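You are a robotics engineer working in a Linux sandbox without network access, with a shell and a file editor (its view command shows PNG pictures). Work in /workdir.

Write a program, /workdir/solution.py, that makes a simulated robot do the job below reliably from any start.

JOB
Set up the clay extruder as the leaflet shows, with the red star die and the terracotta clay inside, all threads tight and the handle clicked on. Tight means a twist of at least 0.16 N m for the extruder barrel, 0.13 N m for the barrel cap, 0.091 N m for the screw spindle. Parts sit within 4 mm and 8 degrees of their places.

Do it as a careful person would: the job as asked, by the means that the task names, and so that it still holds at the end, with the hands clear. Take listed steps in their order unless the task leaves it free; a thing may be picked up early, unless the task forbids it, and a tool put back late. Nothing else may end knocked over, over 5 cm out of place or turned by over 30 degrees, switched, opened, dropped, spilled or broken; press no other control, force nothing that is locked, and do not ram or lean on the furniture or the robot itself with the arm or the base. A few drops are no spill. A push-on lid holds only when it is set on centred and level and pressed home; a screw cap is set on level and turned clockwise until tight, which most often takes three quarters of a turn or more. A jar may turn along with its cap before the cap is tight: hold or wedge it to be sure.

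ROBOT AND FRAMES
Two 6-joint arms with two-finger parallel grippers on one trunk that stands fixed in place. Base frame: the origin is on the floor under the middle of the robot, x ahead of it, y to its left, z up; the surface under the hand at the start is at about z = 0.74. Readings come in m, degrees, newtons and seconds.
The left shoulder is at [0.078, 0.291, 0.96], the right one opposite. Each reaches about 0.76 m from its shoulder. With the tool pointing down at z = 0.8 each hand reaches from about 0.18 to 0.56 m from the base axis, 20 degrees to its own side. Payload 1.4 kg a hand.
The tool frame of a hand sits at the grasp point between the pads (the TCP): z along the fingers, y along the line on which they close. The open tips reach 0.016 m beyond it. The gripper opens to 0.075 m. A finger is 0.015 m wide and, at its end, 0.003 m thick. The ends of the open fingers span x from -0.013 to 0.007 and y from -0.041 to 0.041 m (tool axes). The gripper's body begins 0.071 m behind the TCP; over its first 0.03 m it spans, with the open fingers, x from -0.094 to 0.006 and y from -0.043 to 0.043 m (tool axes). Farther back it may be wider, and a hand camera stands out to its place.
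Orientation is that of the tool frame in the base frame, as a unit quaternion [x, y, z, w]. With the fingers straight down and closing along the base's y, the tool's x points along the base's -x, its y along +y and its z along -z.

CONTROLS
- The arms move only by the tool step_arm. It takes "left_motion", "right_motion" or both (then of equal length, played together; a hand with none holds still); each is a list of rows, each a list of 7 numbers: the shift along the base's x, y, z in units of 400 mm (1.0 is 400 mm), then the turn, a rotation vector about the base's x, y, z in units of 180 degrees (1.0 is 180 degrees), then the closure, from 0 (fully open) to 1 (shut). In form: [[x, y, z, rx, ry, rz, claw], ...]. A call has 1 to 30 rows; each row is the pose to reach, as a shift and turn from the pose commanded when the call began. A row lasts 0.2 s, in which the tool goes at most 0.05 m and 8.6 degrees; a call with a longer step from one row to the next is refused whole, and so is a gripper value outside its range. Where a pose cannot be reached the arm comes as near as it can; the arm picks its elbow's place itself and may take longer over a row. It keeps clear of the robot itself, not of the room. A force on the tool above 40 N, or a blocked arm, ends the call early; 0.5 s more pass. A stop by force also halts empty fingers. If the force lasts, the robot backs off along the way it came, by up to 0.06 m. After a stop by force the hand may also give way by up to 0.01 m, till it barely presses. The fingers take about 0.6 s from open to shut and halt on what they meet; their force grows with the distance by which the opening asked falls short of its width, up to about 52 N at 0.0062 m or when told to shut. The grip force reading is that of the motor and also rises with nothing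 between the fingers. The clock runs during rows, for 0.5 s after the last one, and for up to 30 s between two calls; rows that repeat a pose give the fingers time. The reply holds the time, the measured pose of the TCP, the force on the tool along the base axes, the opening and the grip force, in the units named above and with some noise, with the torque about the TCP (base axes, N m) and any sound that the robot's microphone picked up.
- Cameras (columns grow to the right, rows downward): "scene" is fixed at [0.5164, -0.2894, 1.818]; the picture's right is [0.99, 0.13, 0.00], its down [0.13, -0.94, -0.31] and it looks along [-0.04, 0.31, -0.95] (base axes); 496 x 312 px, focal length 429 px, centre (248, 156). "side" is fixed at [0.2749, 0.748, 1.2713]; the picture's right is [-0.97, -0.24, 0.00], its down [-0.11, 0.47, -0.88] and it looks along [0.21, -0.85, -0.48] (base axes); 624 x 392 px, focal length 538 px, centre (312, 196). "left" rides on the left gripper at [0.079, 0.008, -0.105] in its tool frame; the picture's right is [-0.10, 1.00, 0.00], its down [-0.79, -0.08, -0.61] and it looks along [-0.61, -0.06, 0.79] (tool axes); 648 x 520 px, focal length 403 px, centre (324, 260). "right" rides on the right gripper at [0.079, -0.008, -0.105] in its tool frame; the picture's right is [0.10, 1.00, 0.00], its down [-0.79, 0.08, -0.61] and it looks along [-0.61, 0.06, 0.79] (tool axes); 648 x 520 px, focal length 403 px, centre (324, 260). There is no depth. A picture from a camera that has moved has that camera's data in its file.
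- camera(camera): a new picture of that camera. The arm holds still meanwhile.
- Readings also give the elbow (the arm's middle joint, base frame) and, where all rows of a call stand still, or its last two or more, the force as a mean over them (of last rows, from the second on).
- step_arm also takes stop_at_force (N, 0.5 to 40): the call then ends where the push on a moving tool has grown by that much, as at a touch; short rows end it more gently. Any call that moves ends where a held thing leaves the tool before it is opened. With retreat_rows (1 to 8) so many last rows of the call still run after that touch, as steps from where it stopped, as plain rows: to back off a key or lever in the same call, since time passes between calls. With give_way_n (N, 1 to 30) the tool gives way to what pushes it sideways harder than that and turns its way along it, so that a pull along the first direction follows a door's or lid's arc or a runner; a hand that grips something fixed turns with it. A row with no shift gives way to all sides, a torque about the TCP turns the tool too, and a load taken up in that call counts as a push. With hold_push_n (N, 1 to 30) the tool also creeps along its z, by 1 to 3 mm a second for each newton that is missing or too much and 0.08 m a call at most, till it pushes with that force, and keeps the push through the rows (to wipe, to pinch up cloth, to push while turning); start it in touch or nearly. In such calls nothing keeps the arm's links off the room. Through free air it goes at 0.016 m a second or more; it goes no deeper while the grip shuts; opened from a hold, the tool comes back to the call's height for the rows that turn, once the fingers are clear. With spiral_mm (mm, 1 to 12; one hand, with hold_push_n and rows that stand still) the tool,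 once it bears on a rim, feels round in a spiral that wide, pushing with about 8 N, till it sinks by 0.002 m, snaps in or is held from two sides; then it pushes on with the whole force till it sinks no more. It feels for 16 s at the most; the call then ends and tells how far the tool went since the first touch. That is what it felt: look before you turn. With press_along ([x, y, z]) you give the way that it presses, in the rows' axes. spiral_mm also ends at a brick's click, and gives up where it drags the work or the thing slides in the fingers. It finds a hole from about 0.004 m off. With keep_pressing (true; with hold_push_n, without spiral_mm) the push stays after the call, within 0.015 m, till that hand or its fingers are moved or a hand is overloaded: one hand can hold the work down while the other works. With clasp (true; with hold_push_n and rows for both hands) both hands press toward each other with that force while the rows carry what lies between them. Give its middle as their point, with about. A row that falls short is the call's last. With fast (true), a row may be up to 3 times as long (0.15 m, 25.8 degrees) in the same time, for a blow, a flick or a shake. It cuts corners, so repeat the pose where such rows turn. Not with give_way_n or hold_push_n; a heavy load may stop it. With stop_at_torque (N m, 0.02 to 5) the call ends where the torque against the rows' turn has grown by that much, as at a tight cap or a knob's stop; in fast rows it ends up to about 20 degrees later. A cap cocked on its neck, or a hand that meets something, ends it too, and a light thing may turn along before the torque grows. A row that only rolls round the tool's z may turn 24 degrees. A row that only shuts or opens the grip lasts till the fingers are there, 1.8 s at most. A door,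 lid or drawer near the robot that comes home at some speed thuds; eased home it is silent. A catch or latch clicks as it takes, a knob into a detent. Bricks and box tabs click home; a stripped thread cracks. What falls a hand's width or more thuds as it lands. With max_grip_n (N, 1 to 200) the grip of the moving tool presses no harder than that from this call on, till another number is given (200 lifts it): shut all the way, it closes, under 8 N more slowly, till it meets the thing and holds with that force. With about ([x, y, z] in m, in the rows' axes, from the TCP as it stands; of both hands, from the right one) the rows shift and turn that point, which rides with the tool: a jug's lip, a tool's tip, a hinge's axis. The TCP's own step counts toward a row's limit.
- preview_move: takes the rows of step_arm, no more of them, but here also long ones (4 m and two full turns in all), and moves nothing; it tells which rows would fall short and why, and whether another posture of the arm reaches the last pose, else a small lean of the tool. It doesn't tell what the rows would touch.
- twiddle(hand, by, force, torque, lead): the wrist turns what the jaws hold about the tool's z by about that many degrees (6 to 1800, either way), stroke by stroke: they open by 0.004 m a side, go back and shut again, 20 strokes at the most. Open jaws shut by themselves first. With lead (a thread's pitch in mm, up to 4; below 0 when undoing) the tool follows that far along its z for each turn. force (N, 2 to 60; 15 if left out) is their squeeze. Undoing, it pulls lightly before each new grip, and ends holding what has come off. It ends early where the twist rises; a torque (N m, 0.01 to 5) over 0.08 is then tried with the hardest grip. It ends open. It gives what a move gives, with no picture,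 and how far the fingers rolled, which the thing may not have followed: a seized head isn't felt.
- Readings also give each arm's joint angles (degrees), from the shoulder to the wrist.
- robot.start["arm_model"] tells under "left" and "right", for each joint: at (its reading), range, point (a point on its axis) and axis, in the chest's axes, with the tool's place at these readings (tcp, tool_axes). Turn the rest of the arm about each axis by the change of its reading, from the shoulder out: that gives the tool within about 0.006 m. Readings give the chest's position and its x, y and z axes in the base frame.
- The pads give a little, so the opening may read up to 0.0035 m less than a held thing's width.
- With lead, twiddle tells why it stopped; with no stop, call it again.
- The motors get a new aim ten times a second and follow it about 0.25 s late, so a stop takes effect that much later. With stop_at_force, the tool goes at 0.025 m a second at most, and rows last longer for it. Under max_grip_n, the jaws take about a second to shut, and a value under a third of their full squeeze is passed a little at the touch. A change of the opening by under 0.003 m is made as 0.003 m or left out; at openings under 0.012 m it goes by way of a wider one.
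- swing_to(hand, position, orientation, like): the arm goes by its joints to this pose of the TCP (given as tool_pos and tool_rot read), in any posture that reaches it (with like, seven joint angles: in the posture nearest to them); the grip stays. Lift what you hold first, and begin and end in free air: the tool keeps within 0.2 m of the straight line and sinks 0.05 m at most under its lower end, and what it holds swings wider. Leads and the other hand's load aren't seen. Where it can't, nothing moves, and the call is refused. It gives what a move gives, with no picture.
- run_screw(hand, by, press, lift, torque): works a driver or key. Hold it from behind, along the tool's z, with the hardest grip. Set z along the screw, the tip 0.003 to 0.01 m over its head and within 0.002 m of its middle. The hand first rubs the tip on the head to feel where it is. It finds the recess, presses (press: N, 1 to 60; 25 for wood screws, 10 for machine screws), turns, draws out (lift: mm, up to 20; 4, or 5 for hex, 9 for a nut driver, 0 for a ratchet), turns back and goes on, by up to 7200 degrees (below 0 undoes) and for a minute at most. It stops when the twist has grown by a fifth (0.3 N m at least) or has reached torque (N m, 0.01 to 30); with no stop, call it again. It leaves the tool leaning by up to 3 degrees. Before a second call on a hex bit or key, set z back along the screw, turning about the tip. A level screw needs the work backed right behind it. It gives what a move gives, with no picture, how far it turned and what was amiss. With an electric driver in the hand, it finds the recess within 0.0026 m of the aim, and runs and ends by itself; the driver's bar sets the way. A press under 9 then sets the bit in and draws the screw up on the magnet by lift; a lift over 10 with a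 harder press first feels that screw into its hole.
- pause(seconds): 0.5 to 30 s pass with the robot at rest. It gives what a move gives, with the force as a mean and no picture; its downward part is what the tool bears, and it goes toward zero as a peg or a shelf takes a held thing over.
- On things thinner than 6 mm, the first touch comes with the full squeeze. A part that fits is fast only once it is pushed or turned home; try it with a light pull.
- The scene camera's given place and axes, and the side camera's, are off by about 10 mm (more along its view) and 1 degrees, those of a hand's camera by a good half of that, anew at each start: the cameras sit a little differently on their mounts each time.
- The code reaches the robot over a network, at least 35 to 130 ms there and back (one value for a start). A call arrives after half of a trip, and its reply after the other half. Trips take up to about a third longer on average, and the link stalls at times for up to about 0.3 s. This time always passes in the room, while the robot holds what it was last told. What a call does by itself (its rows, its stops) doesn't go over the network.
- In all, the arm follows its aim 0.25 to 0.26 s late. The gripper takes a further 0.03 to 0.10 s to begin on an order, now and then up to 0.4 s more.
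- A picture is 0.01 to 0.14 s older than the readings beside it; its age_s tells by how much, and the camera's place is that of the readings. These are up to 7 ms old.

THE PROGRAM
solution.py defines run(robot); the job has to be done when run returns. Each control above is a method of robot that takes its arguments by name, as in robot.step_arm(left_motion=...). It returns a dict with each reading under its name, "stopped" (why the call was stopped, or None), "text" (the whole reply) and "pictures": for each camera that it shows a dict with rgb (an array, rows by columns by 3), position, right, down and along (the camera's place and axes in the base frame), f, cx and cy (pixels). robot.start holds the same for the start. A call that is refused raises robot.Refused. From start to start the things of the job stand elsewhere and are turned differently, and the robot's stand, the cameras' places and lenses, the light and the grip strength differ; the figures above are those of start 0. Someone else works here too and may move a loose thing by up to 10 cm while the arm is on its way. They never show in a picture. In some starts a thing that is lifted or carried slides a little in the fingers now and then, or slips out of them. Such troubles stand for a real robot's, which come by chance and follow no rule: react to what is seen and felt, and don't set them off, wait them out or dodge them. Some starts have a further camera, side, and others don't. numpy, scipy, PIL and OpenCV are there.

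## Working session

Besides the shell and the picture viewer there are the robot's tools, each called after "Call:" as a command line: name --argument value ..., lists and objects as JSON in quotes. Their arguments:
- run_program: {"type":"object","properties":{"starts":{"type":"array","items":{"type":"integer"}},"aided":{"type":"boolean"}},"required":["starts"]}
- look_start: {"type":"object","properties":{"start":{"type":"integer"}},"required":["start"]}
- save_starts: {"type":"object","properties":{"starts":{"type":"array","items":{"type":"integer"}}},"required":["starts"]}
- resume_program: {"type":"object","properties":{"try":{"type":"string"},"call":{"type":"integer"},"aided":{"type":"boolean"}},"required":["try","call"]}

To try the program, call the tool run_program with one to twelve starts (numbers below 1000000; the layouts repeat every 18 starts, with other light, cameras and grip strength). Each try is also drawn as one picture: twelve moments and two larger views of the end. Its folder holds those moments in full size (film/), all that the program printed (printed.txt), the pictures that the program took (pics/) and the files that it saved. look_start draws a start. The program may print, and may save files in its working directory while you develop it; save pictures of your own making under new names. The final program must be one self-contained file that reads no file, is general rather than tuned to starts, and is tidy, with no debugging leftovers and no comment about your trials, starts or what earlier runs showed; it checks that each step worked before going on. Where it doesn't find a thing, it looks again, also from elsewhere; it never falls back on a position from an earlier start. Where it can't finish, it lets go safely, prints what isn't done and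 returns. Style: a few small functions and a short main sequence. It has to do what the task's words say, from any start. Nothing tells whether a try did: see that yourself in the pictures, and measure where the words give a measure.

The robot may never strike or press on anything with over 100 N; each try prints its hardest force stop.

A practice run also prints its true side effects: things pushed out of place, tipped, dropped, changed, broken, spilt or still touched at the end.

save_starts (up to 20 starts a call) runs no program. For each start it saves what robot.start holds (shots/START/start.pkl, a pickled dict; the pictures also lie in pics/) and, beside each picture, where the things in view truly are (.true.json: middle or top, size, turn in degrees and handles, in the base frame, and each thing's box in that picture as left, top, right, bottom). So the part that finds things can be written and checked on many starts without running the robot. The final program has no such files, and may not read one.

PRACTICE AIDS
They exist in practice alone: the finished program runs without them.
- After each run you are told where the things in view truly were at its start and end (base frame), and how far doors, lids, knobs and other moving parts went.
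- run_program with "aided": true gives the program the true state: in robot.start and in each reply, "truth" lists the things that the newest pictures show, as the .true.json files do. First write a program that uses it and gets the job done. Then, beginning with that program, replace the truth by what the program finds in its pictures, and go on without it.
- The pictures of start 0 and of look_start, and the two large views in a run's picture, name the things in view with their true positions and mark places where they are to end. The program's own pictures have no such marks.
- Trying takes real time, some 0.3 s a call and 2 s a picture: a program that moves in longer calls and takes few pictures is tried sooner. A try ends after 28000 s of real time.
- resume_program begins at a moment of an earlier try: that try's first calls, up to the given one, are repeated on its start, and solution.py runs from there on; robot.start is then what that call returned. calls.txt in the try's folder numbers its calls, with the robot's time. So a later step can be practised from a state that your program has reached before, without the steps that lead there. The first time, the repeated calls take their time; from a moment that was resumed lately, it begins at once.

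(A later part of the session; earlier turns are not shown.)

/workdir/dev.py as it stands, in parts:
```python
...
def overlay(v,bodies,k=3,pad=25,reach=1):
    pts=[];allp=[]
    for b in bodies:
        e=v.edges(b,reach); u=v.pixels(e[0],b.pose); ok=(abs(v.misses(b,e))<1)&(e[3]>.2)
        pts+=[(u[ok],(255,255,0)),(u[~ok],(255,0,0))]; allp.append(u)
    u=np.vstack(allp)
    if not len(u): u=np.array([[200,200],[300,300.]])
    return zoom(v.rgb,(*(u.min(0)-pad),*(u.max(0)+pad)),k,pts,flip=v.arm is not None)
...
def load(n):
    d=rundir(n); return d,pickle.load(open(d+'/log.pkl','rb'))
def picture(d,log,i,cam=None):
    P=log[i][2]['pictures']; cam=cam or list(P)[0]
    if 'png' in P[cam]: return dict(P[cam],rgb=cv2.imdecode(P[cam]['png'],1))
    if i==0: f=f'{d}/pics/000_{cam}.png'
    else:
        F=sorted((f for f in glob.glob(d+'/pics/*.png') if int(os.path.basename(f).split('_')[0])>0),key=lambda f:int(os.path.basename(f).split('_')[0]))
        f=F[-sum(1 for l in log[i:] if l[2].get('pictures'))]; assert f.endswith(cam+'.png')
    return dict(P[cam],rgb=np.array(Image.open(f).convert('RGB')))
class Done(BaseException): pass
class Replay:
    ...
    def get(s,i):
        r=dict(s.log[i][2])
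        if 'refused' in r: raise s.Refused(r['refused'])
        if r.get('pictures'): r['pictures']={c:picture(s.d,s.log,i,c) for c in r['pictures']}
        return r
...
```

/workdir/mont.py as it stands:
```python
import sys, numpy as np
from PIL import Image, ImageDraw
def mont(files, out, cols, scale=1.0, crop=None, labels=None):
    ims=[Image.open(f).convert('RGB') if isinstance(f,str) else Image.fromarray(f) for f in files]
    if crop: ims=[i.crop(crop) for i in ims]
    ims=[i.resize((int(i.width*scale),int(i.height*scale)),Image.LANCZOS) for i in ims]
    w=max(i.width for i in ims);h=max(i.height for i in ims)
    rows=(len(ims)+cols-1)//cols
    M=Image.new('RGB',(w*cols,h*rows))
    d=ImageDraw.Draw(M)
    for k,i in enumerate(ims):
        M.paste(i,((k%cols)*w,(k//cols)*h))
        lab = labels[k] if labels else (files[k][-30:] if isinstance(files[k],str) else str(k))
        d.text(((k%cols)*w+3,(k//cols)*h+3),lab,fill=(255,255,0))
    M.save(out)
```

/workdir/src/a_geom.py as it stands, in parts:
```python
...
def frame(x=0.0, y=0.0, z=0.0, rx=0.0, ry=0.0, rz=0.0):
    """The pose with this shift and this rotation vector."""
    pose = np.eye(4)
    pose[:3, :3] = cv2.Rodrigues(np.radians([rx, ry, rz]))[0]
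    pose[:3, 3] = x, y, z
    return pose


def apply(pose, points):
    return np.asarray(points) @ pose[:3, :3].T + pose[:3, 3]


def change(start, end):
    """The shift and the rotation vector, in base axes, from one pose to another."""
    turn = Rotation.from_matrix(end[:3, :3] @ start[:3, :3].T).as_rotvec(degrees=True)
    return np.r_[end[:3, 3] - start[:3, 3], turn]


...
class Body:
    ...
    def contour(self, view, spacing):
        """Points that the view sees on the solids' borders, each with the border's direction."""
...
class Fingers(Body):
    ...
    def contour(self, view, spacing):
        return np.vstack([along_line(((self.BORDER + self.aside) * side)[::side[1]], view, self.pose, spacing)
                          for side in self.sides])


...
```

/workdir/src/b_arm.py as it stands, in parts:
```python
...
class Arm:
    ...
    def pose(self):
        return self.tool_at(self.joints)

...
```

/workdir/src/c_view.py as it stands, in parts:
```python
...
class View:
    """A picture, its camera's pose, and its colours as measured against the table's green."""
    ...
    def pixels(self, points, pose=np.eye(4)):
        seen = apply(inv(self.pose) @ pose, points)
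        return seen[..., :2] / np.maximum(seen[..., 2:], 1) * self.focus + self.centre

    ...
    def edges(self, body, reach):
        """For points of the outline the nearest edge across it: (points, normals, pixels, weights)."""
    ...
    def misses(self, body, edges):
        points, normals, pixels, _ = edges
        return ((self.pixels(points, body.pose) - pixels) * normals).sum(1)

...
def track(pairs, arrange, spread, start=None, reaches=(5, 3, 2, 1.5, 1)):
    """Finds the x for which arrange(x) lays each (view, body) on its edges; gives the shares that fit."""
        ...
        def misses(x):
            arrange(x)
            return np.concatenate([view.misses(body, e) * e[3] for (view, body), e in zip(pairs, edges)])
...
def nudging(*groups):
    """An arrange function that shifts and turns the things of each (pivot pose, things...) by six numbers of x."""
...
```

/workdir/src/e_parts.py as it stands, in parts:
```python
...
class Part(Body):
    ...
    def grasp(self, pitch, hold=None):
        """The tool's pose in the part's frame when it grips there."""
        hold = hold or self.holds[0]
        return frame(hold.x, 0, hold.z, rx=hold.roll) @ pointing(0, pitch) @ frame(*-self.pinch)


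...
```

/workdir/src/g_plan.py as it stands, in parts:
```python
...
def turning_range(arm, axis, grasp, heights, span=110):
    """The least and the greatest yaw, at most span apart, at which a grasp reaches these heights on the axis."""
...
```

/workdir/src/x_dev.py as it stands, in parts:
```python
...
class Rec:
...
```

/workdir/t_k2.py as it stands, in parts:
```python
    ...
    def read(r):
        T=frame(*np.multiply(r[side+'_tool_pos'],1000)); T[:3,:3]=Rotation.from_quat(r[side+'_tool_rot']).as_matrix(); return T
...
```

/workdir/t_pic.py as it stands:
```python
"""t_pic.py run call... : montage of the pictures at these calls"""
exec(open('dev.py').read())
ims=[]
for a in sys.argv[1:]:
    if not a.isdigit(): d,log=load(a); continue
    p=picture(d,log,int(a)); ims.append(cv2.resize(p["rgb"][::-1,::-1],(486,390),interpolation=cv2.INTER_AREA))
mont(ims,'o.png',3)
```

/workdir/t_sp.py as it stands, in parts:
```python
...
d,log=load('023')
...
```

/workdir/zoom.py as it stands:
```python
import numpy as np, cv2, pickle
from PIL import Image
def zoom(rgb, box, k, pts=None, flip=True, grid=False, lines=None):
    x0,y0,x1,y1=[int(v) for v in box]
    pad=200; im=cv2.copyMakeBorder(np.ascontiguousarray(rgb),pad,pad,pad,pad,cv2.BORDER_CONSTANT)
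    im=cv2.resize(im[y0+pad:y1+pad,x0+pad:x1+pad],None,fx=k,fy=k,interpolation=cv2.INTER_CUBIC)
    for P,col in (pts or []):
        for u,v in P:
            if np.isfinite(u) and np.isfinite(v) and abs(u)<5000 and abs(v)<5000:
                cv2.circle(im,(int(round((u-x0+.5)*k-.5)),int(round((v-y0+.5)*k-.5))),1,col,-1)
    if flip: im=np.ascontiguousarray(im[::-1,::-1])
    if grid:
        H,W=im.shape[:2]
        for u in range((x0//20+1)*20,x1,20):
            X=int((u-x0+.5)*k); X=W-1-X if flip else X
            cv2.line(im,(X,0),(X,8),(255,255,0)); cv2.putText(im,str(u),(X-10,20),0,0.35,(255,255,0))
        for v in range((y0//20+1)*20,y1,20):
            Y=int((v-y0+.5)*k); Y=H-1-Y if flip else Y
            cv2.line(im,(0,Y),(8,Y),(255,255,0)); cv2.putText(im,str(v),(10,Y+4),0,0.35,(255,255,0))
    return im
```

```bash
cd /workdir; ls runs/034_start167/pics | wc -l; ls runs/034_start167/pics | tail -8; ls runs/034_start167/film; cat dev.py | head -50; df -h /workdir | tail -1; du -sh runs
```

```text
408
673_right.json
673_right.png
675_right.json
675_right.png
677_right.json
677_right.png
679_right.json
679_right.png
00_0s.png
01_39s.png
02_77s.png
03_118s.png
04_180s.png
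05_264s.png
06_369s.png
07_511s.png
08_708s.png
09_832s.png
10_975s.png
11_1117s.png
"""dev loader: execs the source modules into this namespace"""
import glob,pickle,sys,os
for _f in sorted(glob.glob('/workdir/src/[a-w]_*.py')): exec(compile(open(_f).read(),_f,'exec'))
from zoom import zoom
from mont import mont
np.set_printoptions(precision=2,suppress=True,linewidth=200)
class Fake:
    Refused=KeyError
    def __init__(s,start): s.start=start
def start(n): return pickle.load(open(f'/workdir/shots/{n}/start.pkl','rb'))
def overlay(v,bodies,k=3,pad=25,reach=1):
    pts=[];allp=[]
    for b in bodies:
        e=v.edges(b,reach); u=v.pixels(e[0],b.pose); ok=(abs(v.misses(b,e))<1)&(e[3]>.2)
        pts+=[(u[ok],(255,255,0)),(u[~ok],(255,0,0))]; allp.append(u)
    u=np.vstack(allp)
    if not len(u): u=np.array([[200,200],[300,300.]])
    return zoom(v.rgb,(*(u.min(0)-pad),*(u.max(0)+pad)),k,pts,flip=v.arm is not None)
exec(compile(open('/workdir/src/x_dev.py').read(),'x_dev','exec')); LOUD=True
from PIL import Image
def rundir(n): return sorted(glob.glob(f'/workdir/runs/{n}*'))[-1] if not os.path.isdir(str(n)) else n
def load(n):
    d=rundir(n); return d,pickle.load(open(d+'/log.pkl','rb'))
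def picture(d,log,i,cam=None):
    P=log[i][2]['pictures']; cam=cam or list(P)[0]
    if 'png' in P[cam]: return dict(P[cam],rgb=cv2.imdecode(P[cam]['png'],1))
    if i==0: f=f'{d}/pics/000_{cam}.png'
    else:
        F=sorted((f for f in glob.glob(d+'/pics/*.png') if int(os.path.basename(f).split('_')[0])>0),key=lambda f:int(os.path.basename(f).split('_')[0]))
        f=F[-sum(1 for l in log[i:] if l[2].get('pictures'))]; assert f.endswith(cam+'.png')
    return dict(P[cam],rgb=np.array(Image.open(f).convert('RGB')))
class Done(BaseException): pass
class Replay:
    replay=True
    class Refused(Exception): pass
    def __init__(s,n,until=10**9):
        s.d,s.log=load(n); s.i=0; s.until=until; s.start=s.get(0)
    def get(s,i):
        r=dict(s.log[i][2])
        if 'refused' in r: raise s.Refused(r['refused'])
        if r.get('pictures'): r['pictures']={c:picture(s.d,s.log,i,c) for c in r['pictures']}
        return r
    def __getattr__(s,name):
        def call(**k):
            s.i+=1
            if s.i>=len(s.log) or s.i>s.until: raise Done('end')
            if s.log[s.i][0]!=name: raise Done(f'diverged at {s.i}: {name} vs {s.log[s.i][0]}')
            return s.get(s.i)
        return call
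/dev/vda        252G   10G   72G  13% /
7.9G	runs
```

```bash
cd /workdir; ls runs/034_start167/pics | grep png | tr '\n' ' ' | cut -c1-2500; sed -n '395,440p' runs/034_start167/calls.txt | cut -c1-120
```

```text
000_left.png 000_right.png 000_scene.png 000_side.png 005_left.png 007_left.png 010_left.png 012_left.png 015_left.png 017_left.png 019_left.png 022_left.png 024_left.png 027_left.png 029_left.png 032_left.png 034_left.png 037_left.png 039_left.png 042_left.png 044_left.png 048_right.png 051_right.png 053_right.png 055_right.png 058_right.png 060_right.png 062_right.png 065_right.png 067_right.png 069_right.png 072_right.png 074_right.png 079_left.png 085_left.png 089_left.png 090_right.png 092_left.png 093_right.png 098_left.png 099_right.png 106_left.png 107_right.png 111_left.png 117_left.png 120_left.png 129_left.png 134_left.png 138_left.png 139_right.png 141_left.png 142_right.png 149_left.png 150_right.png 159_left.png 160_right.png 185_left.png 186_right.png 214_left.png 215_right.png 246_left.png 247_right.png 250_left.png 252_left.png 258_left.png 261_left.png 262_right.png 264_left.png 265_right.png 268_left.png 269_right.png 276_left.png 277_right.png 280_left.png 288_left.png 291_left.png 292_right.png 294_left.png 295_right.png 299_left.png 300_right.png 307_left.png 308_right.png 311_left.png 318_left.png 321_left.png 322_right.png 324_left.png 325_right.png 329_left.png 330_right.png 338_left.png 339_right.png 363_left.png 364_right.png 398_left.png 399_right.png 428_left.png 429_right.png 432_left.png 439_left.png 443_left.png 444_right.png 446_left.png 447_right.png 453_left.png 454_right.png 456_left.png 457_right.png 461_left.png 462_right.png 464_left.png 465_right.png 470_left.png 471_right.png 474_left.png 475_right.png 480_left.png 481_right.png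 485_left.png 496_left.png 498_left.png 500_left.png 502_left.png 504_left.png 506_left.png 508_left.png 510_left.png 513_right.png 515_right.png 517_right.png 519_right.png 522_left.png 524_left.png 526_left.png 528_left.png 530_left.png 532_left.png 535_left.png 537_left.png 540_right.png 542_right.png 544_right.png 546_right.png 549_left.png 551_left.png 553_left.png 555_left.png 557_left.png 559_left.png 561_left.png 563_left.png 566_right.png 568_right.png 570_right.png 573_right.png 576_left.png 578_left.png 580_left.png 582_left.png 584_left.png 586_left.png 588_left.png 590_left.png 593_right.png 595_right.png 597_right.png 599_right.png 602_left.png 604_left.png 606_left.png 608_left.png 610_left.png 613_left.png 615_left.png 617_left.png 620_right.png 622_right.png 624_right.png 626_right.png 629_left.png 631_left.png 633_left.png 635_left.png 637_left.png 639_left.png 641_left.png 
395 787.4 s camera
396 787.5 s camera
397 791.3 s step_arm
398 791.4 s camera
399 791.5 s camera
400 795.6 s step_arm
401 797.2 s step_arm
402 798.8 s step_arm
403 800.5 s step_arm
404 802.5 s step_arm
405 802.5 s camera
406 802.6 s camera
407 806.7 s step_arm
408 806.8 s camera
409 806.9 s camera
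410 811.0 s step_arm
411 812.8 s step_arm
412 814.4 s step_arm
413 814.5 s camera
414 814.5 s camera
415 818.7 s step_arm
416 818.7 s camera
417 818.8 s camera
418 823.0 s step_arm
419 824.6 s step_arm
420 826.6 s step_arm
421 828.2 s step_arm
422 828.3 s camera
423 828.4 s camera
424 832.5 s step_arm
425 832.6 s camera
426 832.7 s camera
427 836.8 s step_arm
428 838.4 s step_arm
429 840.4 s step_arm
430 842.2 s step_arm
431 842.2 s camera
432 842.3 s camera
433 846.7 s step_arm
434 850.8 s step_arm
435 857.0 s step_arm
436 857.1 s camera
437 859.2 s step_arm
438 861.8 s step_arm
439 863.2 s step_arm
440 865.0 s step_arm
```

```bash
cd /workdir; python3 - <<'E'
s=open('dev.py').read()
s=s.replace("f=F[-sum(1 for l in log[i:] if l[2].get('pictures'))]; assert","f=F[sum(1 for l in log[1:i] if l[2].get('pictures'))] if len(F)>=199 else F[-sum(1 for l in log[i:] if l[2].get('pictures'))]; assert")
open('dev.py','w').write(s)
E
cat rp.py | head -40; cat t_sp4.py | head -40; OMP_NUM_THREADS=1 python3 t_pic.py 034_start167 395 396 405 406 431 432
```

```text
import dev,sys
from dev import *
G=dev.__dict__
exec(open(sys.argv[1]).read(),G)
if len(sys.argv)>3: exec(open(sys.argv[3]).read(),G)
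try: G['run'](Replay(sys.argv[2]))
except Done as e: print('done',e)
import dev
from t_sp import *
exec(open('e5.py').read().split('def TLOG')[0])
S0=pickle.load(open(d+'/ck_spindle_held.pkl','rb'))
class Rob:
    def camera(s,camera): return dict(pictures={camera:picture(d,log,s.i[camera])})
def at(i):
    j=i
    while 'left_tool_pos' not in log[j][2]: j-=1
    return log[j][2]
def trial(solids,thin,off):
    dev.THIN=thin; dev.LOUD=False; dev.TLOG=lambda *a:0; dev.REL=lambda *a:0
    cell=Cell.__new__(Cell); cell.left,cell.right=L,Rr; L.robot=Rr.robot=rob=Rob(); cell.tower=tower; tower.pose=S0['tower']; cell.top=164
    sp.solids=solids; sp.held=frame(*off)@inv(sp.grasp(75))
    v=view(28); find_in_hand(L,sp,v); out=[apply(sp.held,(0,0,59))[[0,2]].round(1)]
    for il,t in ((31,(-6.5,-8,170.5,4)),(34,(-.5,-3,161.5,5)),(45,(.5,0,160.5,0)),(48,(-1.5,0,159.5,1)),(59,(.5,0,160.5,0)),(62,(-.5,-1,160.5,0)),(73,(-.5,0,160.5,0))):
        rob.i=dict(left=il,right=il+1); L.take(at(il)); Rr.take(at(il))
        gauge(cell,sp); p=L.pose@sp.held; mid=apply(p,(0,0,39.5))-tower.pose[:3,3]-(0,0,39.5)
        out.append((mid-t[:3]).round(1))
    print(thin,off,*out)
old=sp.solids
new=[disc(3.8,0,51.5,1.8),disc(13.2,51.5,67,1),disc(4,67,79,1.8)]
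for sol in (old,new):
  for thin in (1000,10,5):
    for off in ((0,0,0),(2,0,-3),(-2,0,2)): trial(sol,thin,off)
```

View /workdir/o.png

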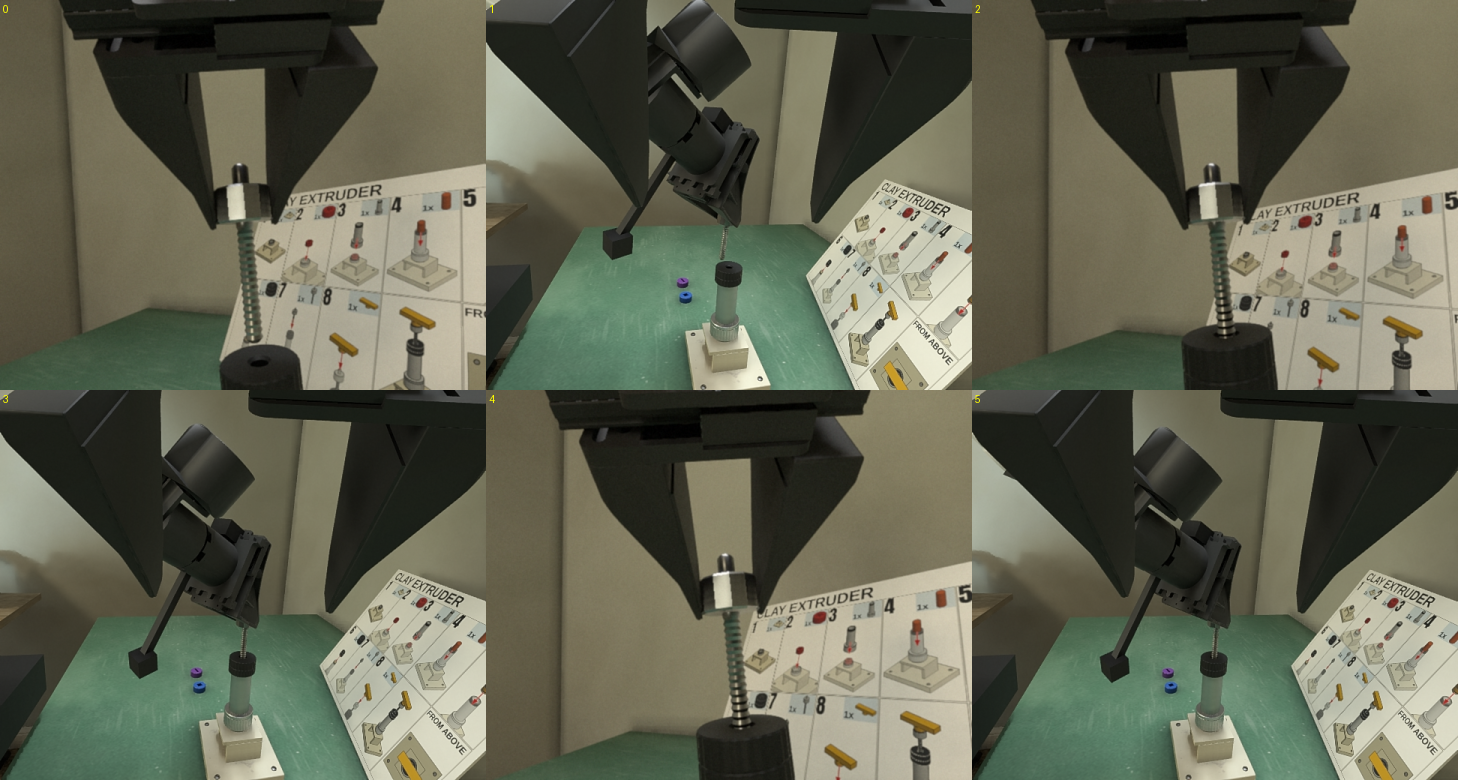

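```bash
cd /workdir; cat > t_r1.py <<'E'
"""replay a run up to a call and draw overlays of the tower fits"""
import dev,sys
from dev import *
G=dev.__dict__
exec(open('e5.py').read(),G)
run_,ck=sys.argv[1],sys.argv[2]
d,log=load(run_)
S=pickle.load(open(f'{d}/ck_{ck}.pkl','rb'))
rp=Replay(run_); rp.i=S['n']
G['REC']=Rec(rp); G['REC'].n=S['n']
cell=G['restore'](G['REC'],S)
part=[p for p in cell.parts if p.holder][0]
ims=[]
old=G['fit_tower']
def ft(cell,part,views,spread):
    r=old(cell,part,views,spread)
    ims.extend(cv2.resize(im,None,fx=560/im.shape[0],fy=560/im.shape[0]) for im in [overlay(v,[part,cell.tower],k=4,pad=10) for v in views])
    print('held',part.held[:3,3].round(1), (inv(cell.left.pose)@part.pose)[:3,3].round(1))
    if len(ims)>=int(sys.argv[3]): raise Done('x')
    return r
G['fit_tower']=ft
yaws = turning_range(cell.left, cell.axis, part.grasp(part.pitch if part.pitch else float(sys.argv[4])), part.travel, 70 if part.thread else 0)
try: G['set_on'](cell,part,yaws)
except Done as e: print(e)
mont(ims[-4:],'o.png',4)
E
OMP_NUM_THREADS=1 python3 t_r1.py 034_start167 spindle_held 6 60 2>&1 | grep -v missed | cut -c1-200
```

```text
[392]   travel left 2 -3.0 [27, 21]
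[393]   post 21 [ 381.   28. 1077.]
[393]   travel right 1 -5.0 [37, 37]
[396]   fit tower [2.9, 3.23, 2.81, 3.05, 3.13] [ 3.2  2.6 -1.5]
[396] both [0.74 0.82 0.83 0.91] part [-12.2  -5.3 183.2   4.8   1.9] tower [466.9 296.1 739.2]
[396]    TRUTH spindle [-11.5  -6.  179.5] -146.0 4 stand [463. 300.] -90.0
held [43.8 -0.3 45.9] [46.8  0.5 40.9]
[399]   fit tower [3.14, 3.15, 3.09, 2.62, 2.74] [-0.4 -1.7  0.1]
[399] both [0.79 0.74 0.76 0.89] part [ -1.9   1.3 171.8   0.6  -0.2] tower [466.6 294.4 739.3]
[399]    TRUTH spindle [ -3.5  -1.  168.5] -146.0 1 stand [463. 300.] -90.0
held [46.8  0.5 40.9] [47.5  0.6 40.6]
[399] settle [ 2.92 -1.58 -0.54 -0.2  -0.76  0.08] 3.46
[400] settle [-0.82 -0.2  -0.2   0.07 -0.38 -0.02] 0.95
[400]   settled [  1.7  -0.  170.7  -0.1   0.4  34.1]
[401]   sunk [ -1.9   0.5 168.3   0.6   0.6  34.4] [0.5, -0.4, -0.2]
[402]   landed [  0.5  -0.2 169.7   0.1   0.7  34.3] [1.8, -0.9, -0.3]
diverged at 403: camera vs step_arm
```

View /workdir/o.png

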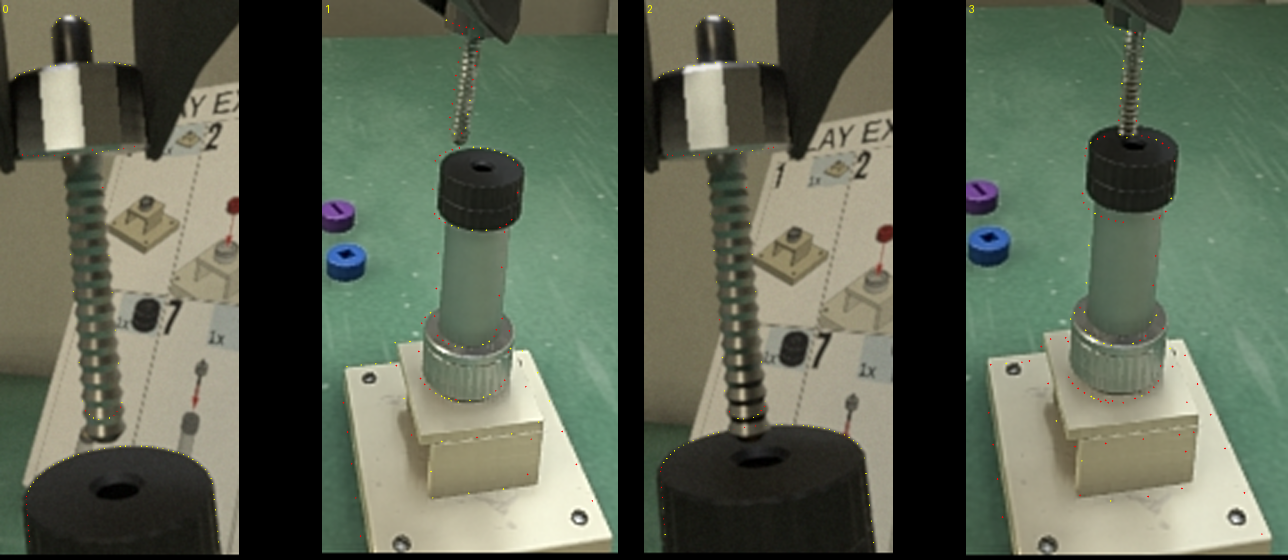

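```bash
cd /workdir; cat > t_z.py <<'E'
import glob,re,sys,numpy as np,collections
np.set_printoptions(precision=1,suppress=True,linewidth=200)
num=lambda s:[float(x) for x in re.findall(r'-?\d+\.?\d*(?:e-?\d+)?',s)]
R=collections.defaultdict(list)
for d in sorted(glob.glob('runs/03[0-9]*')+glob.glob('runs/04*')):
    try: L=open(d+'/lines.txt').read().split('\n')
    except: continue
    landed=None; pre=None
    for i,l in enumerate(L):
        if '  landed' in l: landed=num(l.split('landed')[1]); 
        if '  settled' in l: st=num(l.split('settled')[1])
        if '  sunk' in l: sk=num(l.split('sunk')[1])
        if ' both ' in l and 'TRUTH' in L[i+1] and 'stand' in L[i+1]:
            name=L[i+1].split()[2]; p=num(l.split('part')[1]); t=num(L[i+1].split(name)[1])
            if landed: R[name].append((d[5:],p[2],t[2],landed[2],p[0]-t[0],p[1]-t[1],st[2],sk[2],pre))
            landed=None; pre=p[2]-t[2]
for n,r in R.items():
    a=np.array([x[1:] for x in r],float); e=a[:,0]-a[:,1]
    print(n,len(r),'bias',e.mean().round(2),e.std().round(2),np.percentile(e,[0,2,50,98,100]),'xy',a[:,3:5].mean(0),a[:,3:5].std(0),collections.Counter(a[:,1]).most_common(8))
    if n in sys.argv[1:]:
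        for x in sorted(r,key=lambda x:x[1]): print('  ',x[0],np.array(x[1:],float))
E
python3 t_z.py spindle
```

```text
die 48 bias -0.42 0.37 [-1.4 -1.  -0.5  0.5  0.5] xy [ 0.5 -0.1] [0.6 0.4] [(np.float64(62.5), 41), (np.float64(63.5), 4), (np.float64(61.5), 2), (np.float64(64.5), 1)]
barrel 48 bias 0.65 0.38 [-0.4 -0.2  0.7  1.1  1.1] xy [-0.8 -0.1] [0.6 0.2] [(np.float64(62.5), 42), (np.float64(63.5), 5), (np.float64(65.5), 1)]
clay 46 bias -1.03 0.45 [-1.8 -1.8 -1.  -0.1  0. ] xy [-0.9  0.5] [0.9 0.5] [(np.float64(124.2), 11), (np.float64(125.2), 9), (np.float64(122.2), 7), (np.float64(123.2), 7), (np.float64(126.2), 4), (np.float64(127.2), 3), (np.float64(121.2), 2), (np.float64(128.2), 1)]
piston 43 bias -1.1 0.69 [-2.1 -2.1 -1.1  0.1  2. ] xy [0.2 0.1] [0.8 0.4] [(np.float64(141.0), 12), (np.float64(139.0), 11), (np.float64(140.0), 9), (np.float64(138.0), 6), (np.float64(142.0), 3), (np.float64(143.0), 1), (np.float64(137.0), 1)]
cap 82 bias -0.51 0.59 [-1.7 -1.6 -0.5  0.8  2. ] xy [0.7 0.1] [0.6 0.3] [(np.float64(148.0), 40), (np.float64(152.0), 39), (np.float64(153.0), 3)]
spindle 42 bias 0.75 1.12 [-0.4 -0.3  0.4  4.5  4.6] xy [0.7 0.2] [0.8 0.6] [(np.float64(160.5), 42)]
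   030_start132 [160.1 160.5 159.1   0.   -0.7 167.5 159.2   0.1]
   030_start134 [160.2 160.5 159.2  -0.6  -0.7 171.5 159.5  -0.2]
   030_start128 [160.4 160.5 159.4  -0.3  -0.6 169.4 159.9   0.4]
   032_start152 [160.4 160.5 158.6  -0.5  -0.2 169.7 159.   -0.1]
   034_start175 [160.4 160.5 160.2   0.7  -0.2 167.6 160.6   1. ]
   034_start173 [160.5 160.5 159.   -1.2  -0.3 171.  159.2   0.3]
   030_start133 [160.6 160.5 160.4   1.3   0.1 171.6 159.9   0.1]
   034_start168 [160.6 160.5 159.3   0.4  -0.4 168.5 159.7   0.8]
   030_start130 [160.7 160.5 160.3   0.7  -0.1 170.3 159.5   0.1]
   031_start146 [160.7 160.5 160.4   0.7  -0.  169.4 159.9   0.1]
   032_start143 [160.7 160.5 163.5   1.2  -0.  169.6 162.2   0.9]
   032_start144 [160.7 160.5 160.1   0.5   0.  171.9 159.6   0.3]
   032_start147 [160.7 160.5 159.2   0.5  -0.1 171.  159.4   0.4]
   033_start159 [160.7 160.5 161.    1.4   0.3 170.8 160.2   1.2]
   034_start165 [160.7 160.5 159.2   0.8  -0.1 169.3 159.7   0.6]
   034_start169 [160.7 160.5 160.6   1.3   0.1 172.1 160.3   0.6]
   031_start143 [160.8 160.5 161.6   1.    0.  166.9 160.2   1.8]
   032_start153 [160.8 160.5 161.8   1.4  -0.8 171.7 163.    2.2]
   034_start172 [160.8 160.5 161.    1.3   0.4 169.8 160.9   1.2]
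   032_start150 [160.9 160.5 160.7   0.6   0.  171.4 159.9   0.2]
   032_start151 [160.9 160.5 160.6   1.1  -0.1 170.9 160.2   0.6]
   033_start164 [160.9 160.5 160.1   0.2  -0.2 170.4 160.1   0.5]
   034_start176 [160.9 160.5 161.3   0.1   0.3 171.3 160.6   1.8]
   030_start139 [161.  160.5 160.    0.5   0.1 169.  160.2   2. ]
   033_start163 [161.  160.5 160.6   1.9   0.2 170.4 159.3   0.8]
   034_start174 [161.  160.5 160.6   0.8   0.4 171.8 161.1   1.5]
   034_start170 [161.1 160.5 160.8   1.1   0.3 168.9 159.7   0.9]
   034_start171 [161.1 160.5 161.1   3.    0.6 169.4 159.6   1.2]
   030_start142 [161.2 160.5 160.7  -1.1   0.1 171.9 159.7   0.9]
   032_start148 [161.3 160.5 161.6   0.1  -0.2 171.3 160.6   1. ]
   032_start149 [161.3 160.5 161.    0.8   0.2 169.2 160.6   1.7]
   032_start154 [161.3 160.5 161.   -0.2  -0.2 170.2 160.6   0.8]
   032_start156 [161.3 160.5 161.1   1.3   0.3 170.1 161.3   1.8]
   033_start162 [161.4 160.5 161.2  -0.2   1.1 170.  160.6   0.7]
   030_start131 [161.5 160.5 161.5   2.3   1.2 168.8 161.2   1.2]
   030_start136 [161.8 160.5 161.    0.4   0.4 168.8 160.7   1.3]
   034_start166 [161.9 160.5 162.6   0.3  -0.1 170.5 162.    3. ]
   030_start127 [162.  160.5 160.9   1.7   0.3 169.8 160.1   1.2]
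   034_start167 [163.7 160.5 163.4   1.1   1.  169.7 163.2   3.3]
   034_start167 [163.9 160.5 163.9   1.1   2.  168.5 163.6   4.6]
   034_start167 [165.  160.5 163.9   1.4   1.7 170.5 163.2   4.5]
   034_start167 [165.1 160.5 163.9   1.2   1.5 171.1 163.4   4.4]
handle 36 bias 0.13 0.53 [-2.1 -0.9  0.1  1.   1. ] xy [-0.4  0.1] [0.3 0.4] [(np.float64(218.0), 28), (np.float64(217.0), 7), (np.float64(225.0), 1)]
```

```bash
cd /workdir; cat >> t_r1.py <<'E'
v=G['LASTV']
E
python3 - <<'E'
s=open('/workdir/t_r1.py').read()
s=s.replace("    print('held'","""    v=views[0]; pts=[]
    for b in (part,cell.tower):
        e=v.edges(b,1); u=v.pixels(e[0],b.pose); ok=(abs(v.misses(b,e))<1)&(e[3]>.2); pts+=[(u[ok],(255,255,0)),(u[~ok],(255,0,0))]
        pts+=[(v.pixels(b.contour(v,1.5)[:,:3],b.pose),(0,200,255))]
    c=v.pixels(part.pose[:3,3]); h=v.pixels(apply(part.pose,(0,0,65)))
    G['Z']=[zoom(v.rgb,(*(c-55),*(c+55)),7,pts[::-1],flip=True),zoom(v.rgb,(*(h-55),*(h+55)),7,pts[::-1],flip=True)]
    print('cam',(v.pose[:3,3]-cell.axis).round(1))
    print('held'""").replace("v=G['LASTV']","mont(G['Z'],'o.png',2)")
open('/workdir/t_r1.py','w').write(s)
E
OMP_NUM_THREADS=1 python3 t_r1.py 034_start167 spindle_held 4 60 2>&1 | grep -v missed | cut -c1-200
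```

```text
[392]   travel left 2 -3.0 [27, 21]
[393]   post 21 [ 381.   28. 1077.]
[393]   travel right 1 -5.0 [37, 37]
[396]   fit tower [2.9, 3.23, 2.81, 3.05, 3.13] [ 3.2  2.6 -1.5]
[396] both [0.74 0.82 0.83 0.91] part [-12.2  -5.3 183.2   4.8   1.9] tower [466.9 296.1 739.2]
[396]    TRUTH spindle [-11.5  -6.  179.5] -146.0 4 stand [463. 300.] -90.0
cam [-133.9  -79.3  236. ]
held [43.8 -0.3 45.9] [46.8  0.5 40.9]
[399]   fit tower [3.14, 3.15, 3.09, 2.62, 2.74] [-0.4 -1.7  0.1]
[399] both [0.79 0.74 0.76 0.89] part [ -1.9   1.3 171.8   0.6  -0.2] tower [466.6 294.4 739.3]
[399]    TRUTH spindle [ -3.5  -1.  168.5] -146.0 1 stand [463. 300.] -90.0
cam [-127.   -73.6  212.7]
held [46.8  0.5 40.9] [47.5  0.6 40.6]
x
```

View /workdir/o.png

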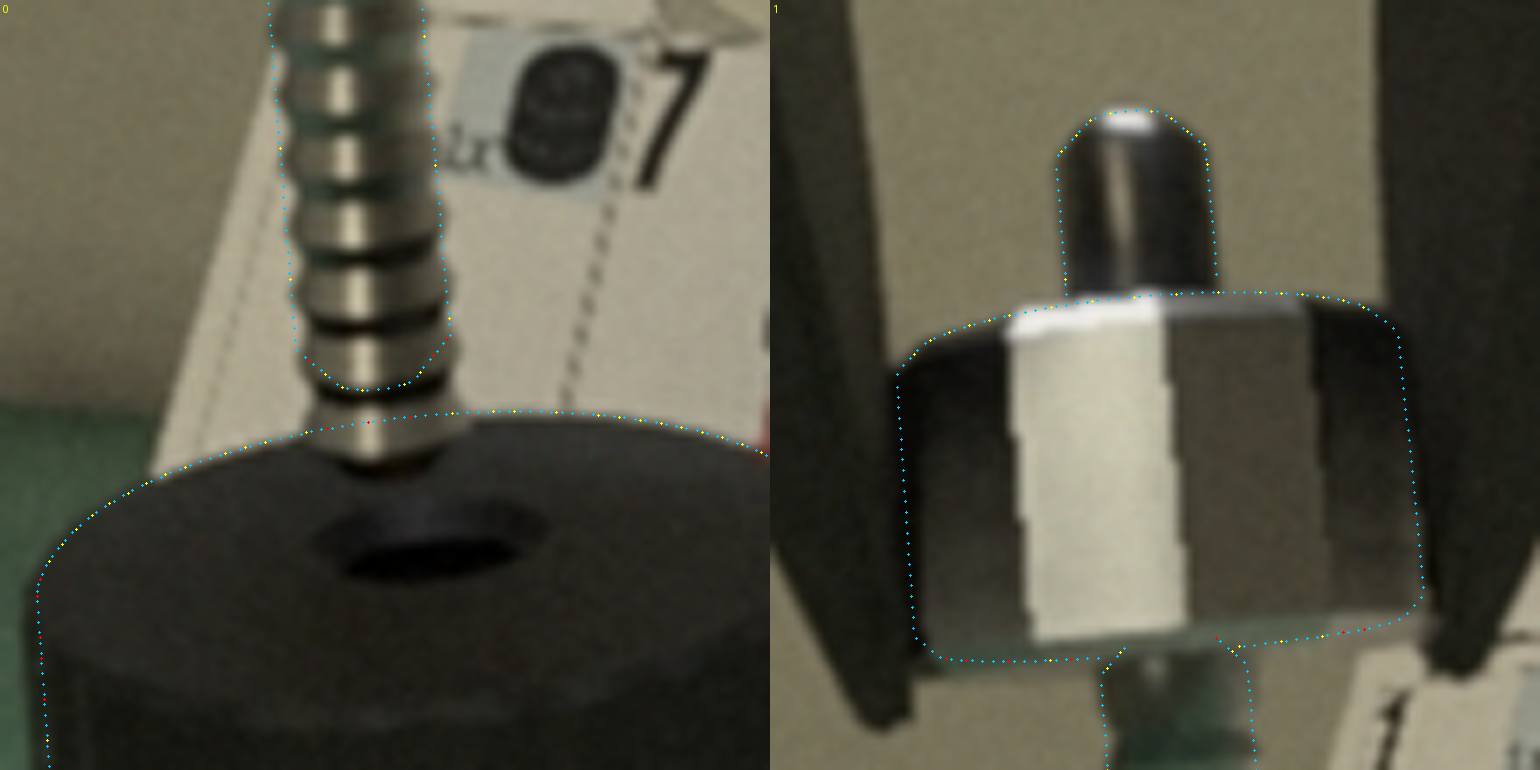

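```bash
cd /workdir; cat > t_r2.py <<'E'
import dev,sys
from dev import *
G=dev.__dict__
exec(open('e5.py').read(),G)
run_='034_start167'
d,log=load(run_)
S=pickle.load(open(f'{d}/ck_spindle_held.pkl','rb'))
rp=Replay(run_); G['REC']=Rec(rp)
cell=G['restore'](G['REC'],S); L=cell.left
part=[p for p in cell.parts if p.holder][0]
v=View(picture(d,log,392),L)
ims=[overlay(v,[part],k=4)]
print(part.held.round(2), inv(part.grasp(60)).round(2))
for dz in (-6,-3,0,3,6,9):
    exp=L.pose@inv(part.grasp(60)); part.pose=exp@frame(z=dz)
    sh=track([(v,part)],nudging((L.pose@frame(*part.pinch),part)),[2.5,.7,2.5,1,5,1],reaches=(8,5,3,2,1.5,1))[0]
    print(dz,round(sh,2),(inv(exp)@part.pose)[:3,3].round(1),change(exp,part.pose).round(1))
    if dz in (0,6,9): ims.append(overlay(v,[part],k=4))
v0=View(picture(d,log,385),L); part.pose=part.origin@inv(part.grasp(60)); ims.append(overlay(v0,[part],k=5))
mont(ims,'o.png',5)
E
OMP_NUM_THREADS=1 python3 t_r2.py
```

```text
[[-0.55 -0.   -0.84 43.75]
 [-0.    1.   -0.   -0.31]
 [ 0.84  0.   -0.55 45.93]
 [ 0.    0.    0.    1.  ]] [[-0.5  -0.   -0.87 51.1 ]
 [ 0.    1.    0.    0.  ]
 [ 0.87  0.   -0.5  38.5 ]
 [ 0.    0.    0.    1.  ]]
-6 0.53 [ 8.8 -0.1 -3.5] [ 0.2  3.5 -8.8 -4.6  0.5  0. ]
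-3 0.44 [-0.3  0.3  0.7] [ 0.2 -0.7  0.3 -0.2  0.  -0.4]
0 0.54 [-0.2  0.2  0.7] [ 0.2 -0.7  0.2 -0.4  0.  -0.4]
3 0.61 [3.6 0.1 1.3] [-0.1 -1.4 -3.6 -1.7  0.2 -0.2]
6 0.76 [ 9.7 -0.4  2.7] [-0.6 -2.7 -9.7 -4.   0.4  0.2]
9 0.3 [-2.8  0.5  9.1] [-0.4 -9.1  2.8  2.2 -0.2 -0.6]
```

View /workdir/o.png

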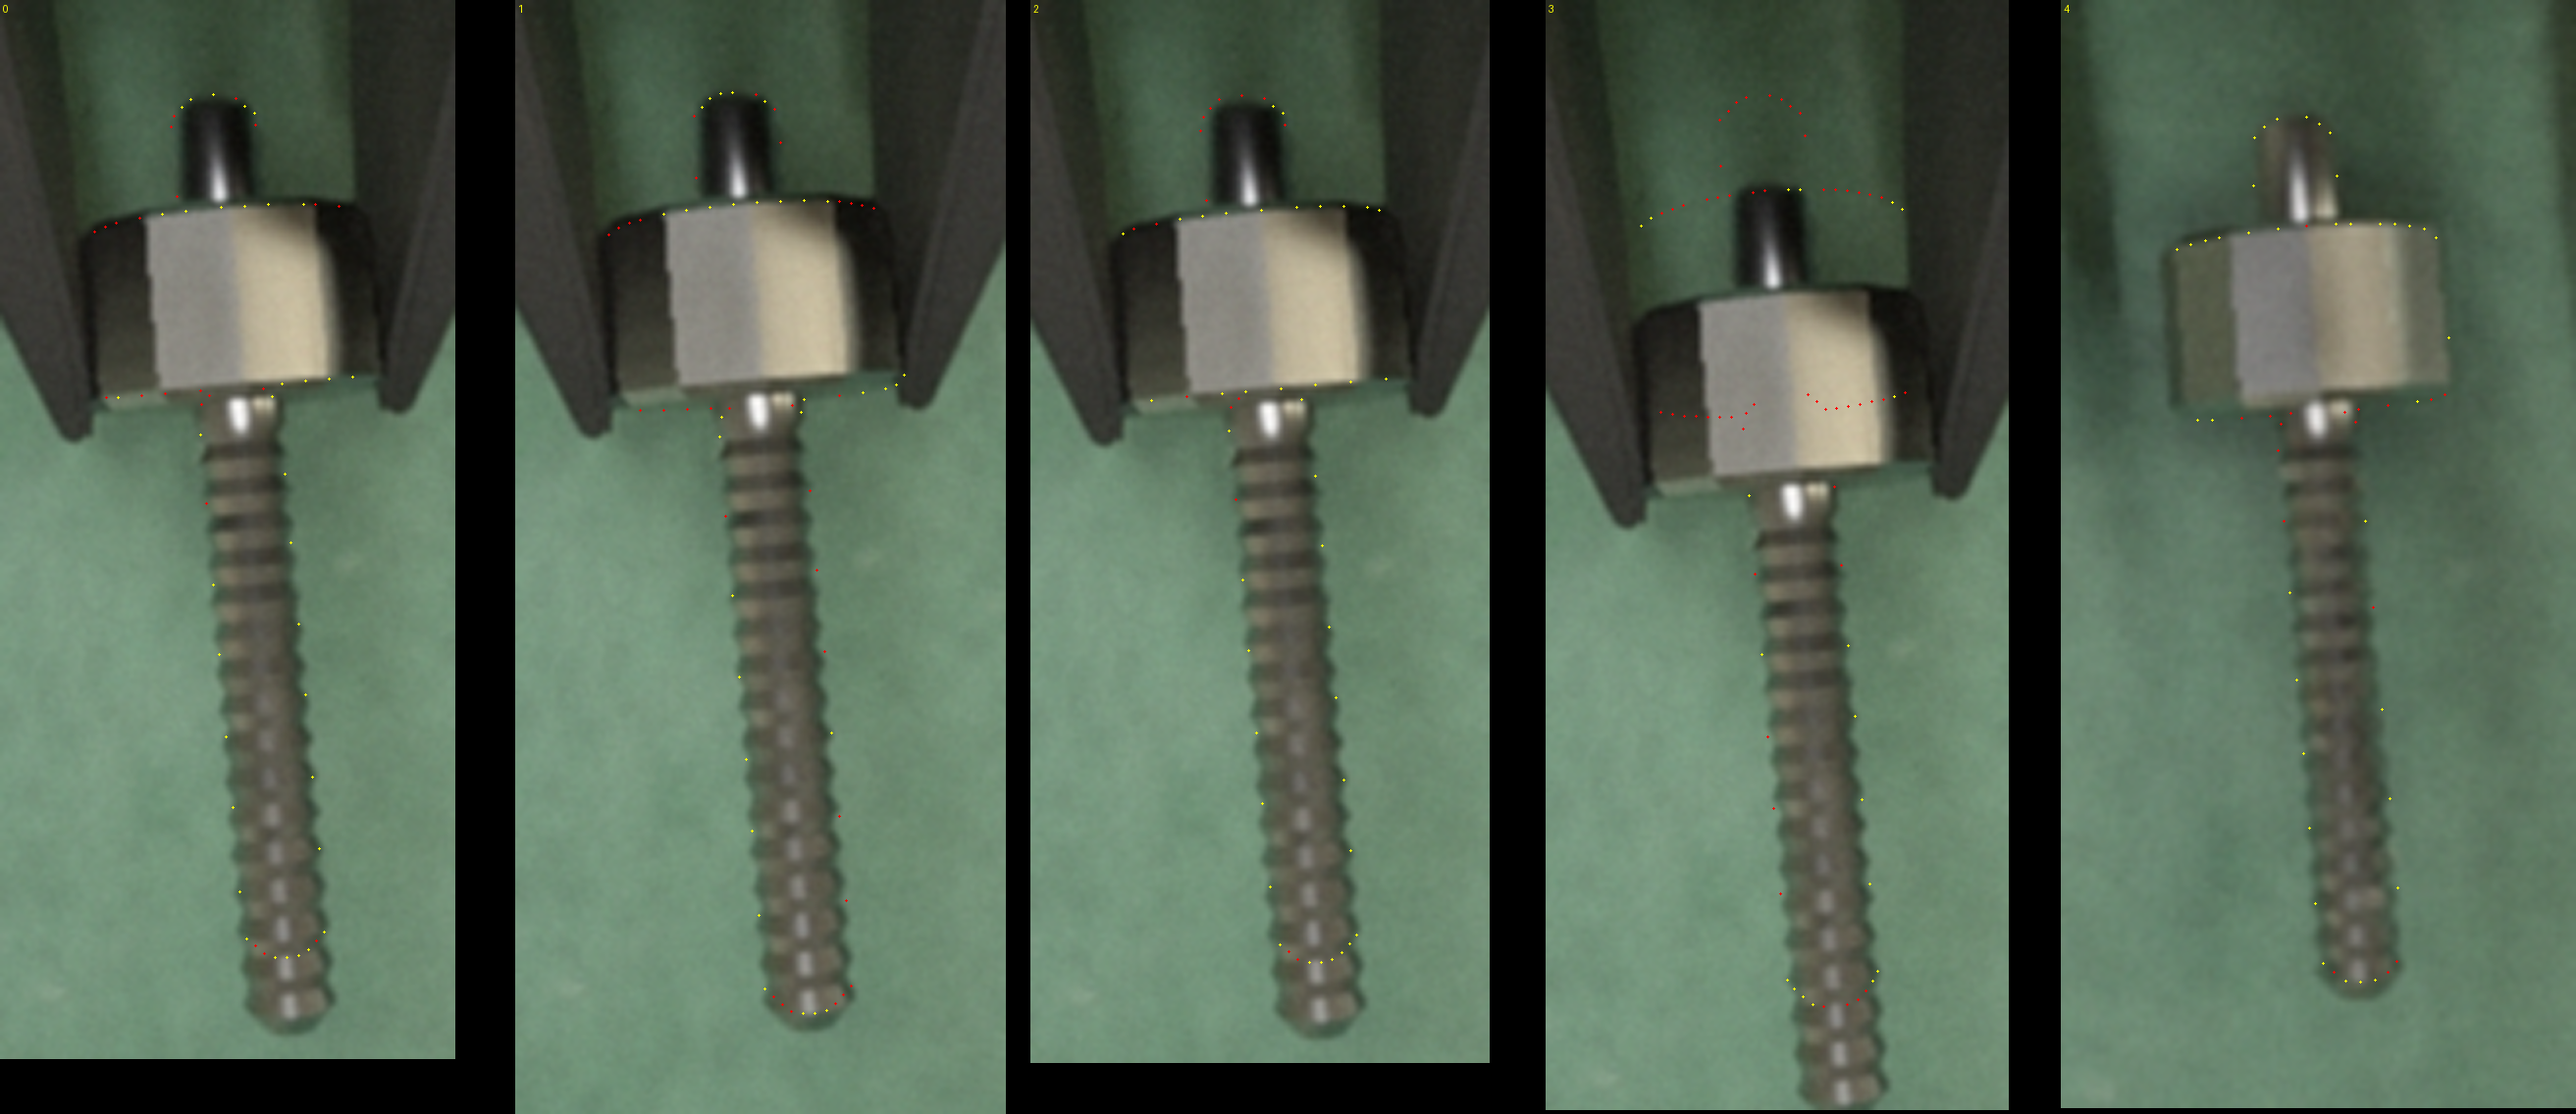

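```bash
cd /workdir; cat >> t_z.py <<'E'
for n,r in R.items():
    c=collections.Counter(x[0] for x in r); print(n,sorted(collections.Counter(c.values()).items()))
if 'capseq' in sys.argv:
    by=collections.defaultdict(list)
    for x in R['cap']: by[x[0]].append(x[2])
    print(dict(by))
E
python3 t_z.py capseq | tail -8; grep -h SETBACK runs/03[0-24]*/lines.txt | cut -d' ' -f3- | sort | uniq -c | sort -rn
```

```text
die [(1, 48)]
barrel [(1, 46), (2, 1)]
clay [(1, 46)]
piston [(1, 43)]
cap [(1, 39), (2, 1), (5, 1), (12, 1), (24, 1)]
spindle [(1, 38), (4, 1)]
handle [(1, 36)]
{'030_start126': [152.0, 152.0, 152.0, 152.0, 152.0, 152.0, 152.0, 152.0, 152.0, 153.0, 152.0, 153.0, 152.0, 153.0, 152.0, 152.0, 152.0, 152.0, 152.0, 152.0, 152.0, 152.0, 152.0, 152.0], '030_start127': [148.0], '030_start128': [148.0], '030_start130': [148.0], '030_start131': [148.0], '030_start132': [148.0], '030_start133': [148.0], '030_start134': [148.0], '030_start136': [148.0], '030_start139': [148.0], '030_start142': [148.0], '031_start143': [152.0, 152.0, 152.0, 152.0, 148.0], '031_start144': [152.0, 152.0, 152.0, 152.0, 152.0, 152.0, 152.0, 152.0, 152.0, 152.0, 152.0, 152.0], '031_start145': [152.0, 152.0], '031_start146': [148.0], '032_start143': [148.0], '032_start144': [148.0], '032_start147': [148.0], '032_start148': [148.0], '032_start149': [148.0], '032_start150': [148.0], '032_start151': [148.0], '032_start152': [148.0], '032_start153': [148.0], '032_start154': [148.0], '032_start156': [148.0], '033_start159': [148.0], '033_start160': [148.0], '033_start162': [148.0], '033_start163': [148.0], '033_start164': [148.0], '034_start165': [148.0], '034_start166': [148.0], '034_start167': [148.0], '034_start168': [148.0], '034_start169': [148.0], '034_start170': [148.0], '034_start171':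 [148.0], '034_start172': [148.0], '034_start173': [148.0], '034_start174': [148.0], '034_start175': [148.0], '034_start176': [148.0]}
     18 dropped
     14 there is no way to take the piston
     12 stopped in row 6 (left hand): the held thing left the tool; the commanded pose is now the measured one
     10 the cap does not go in
      7 the stand is not to be seen
      6 the cap is not to be seen
      5 the spindle is not where it was
      5 the left arm fell short
      5 the cap is not where it was
      3 the fingers missed the spindle
      3 the fingers missed the cap
      2 there is no way to take the barrel
      2 the die is not where it was
      1 the spindle is not to be made out
      1 the spindle does not go in
      1 the right arm fell short
      1 the piston is not where it was
      1 the handle is not where it was
      1 the fingers missed the barrel
      1 the clay is not in its place
      1 the cap is not in its place
      1 the barrel is not where it was
      1 stopped in row 7 (left hand): the held thing left the tool; the commanded pose is now the measured one
      1 stopped in row 6 (right hand): the held thing left the tool; the commanded pose is now the measured one
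      1 stopped in row 5 (left hand): the held thing left the tool; the commanded pose is now the measured one
      1 stopped in row 12 (left hand): the held thing left the tool; the commanded pose is now the measured one
      1 stopped in row 11 (left hand): the held thing left the tool; the commanded pose is now the measured one
```

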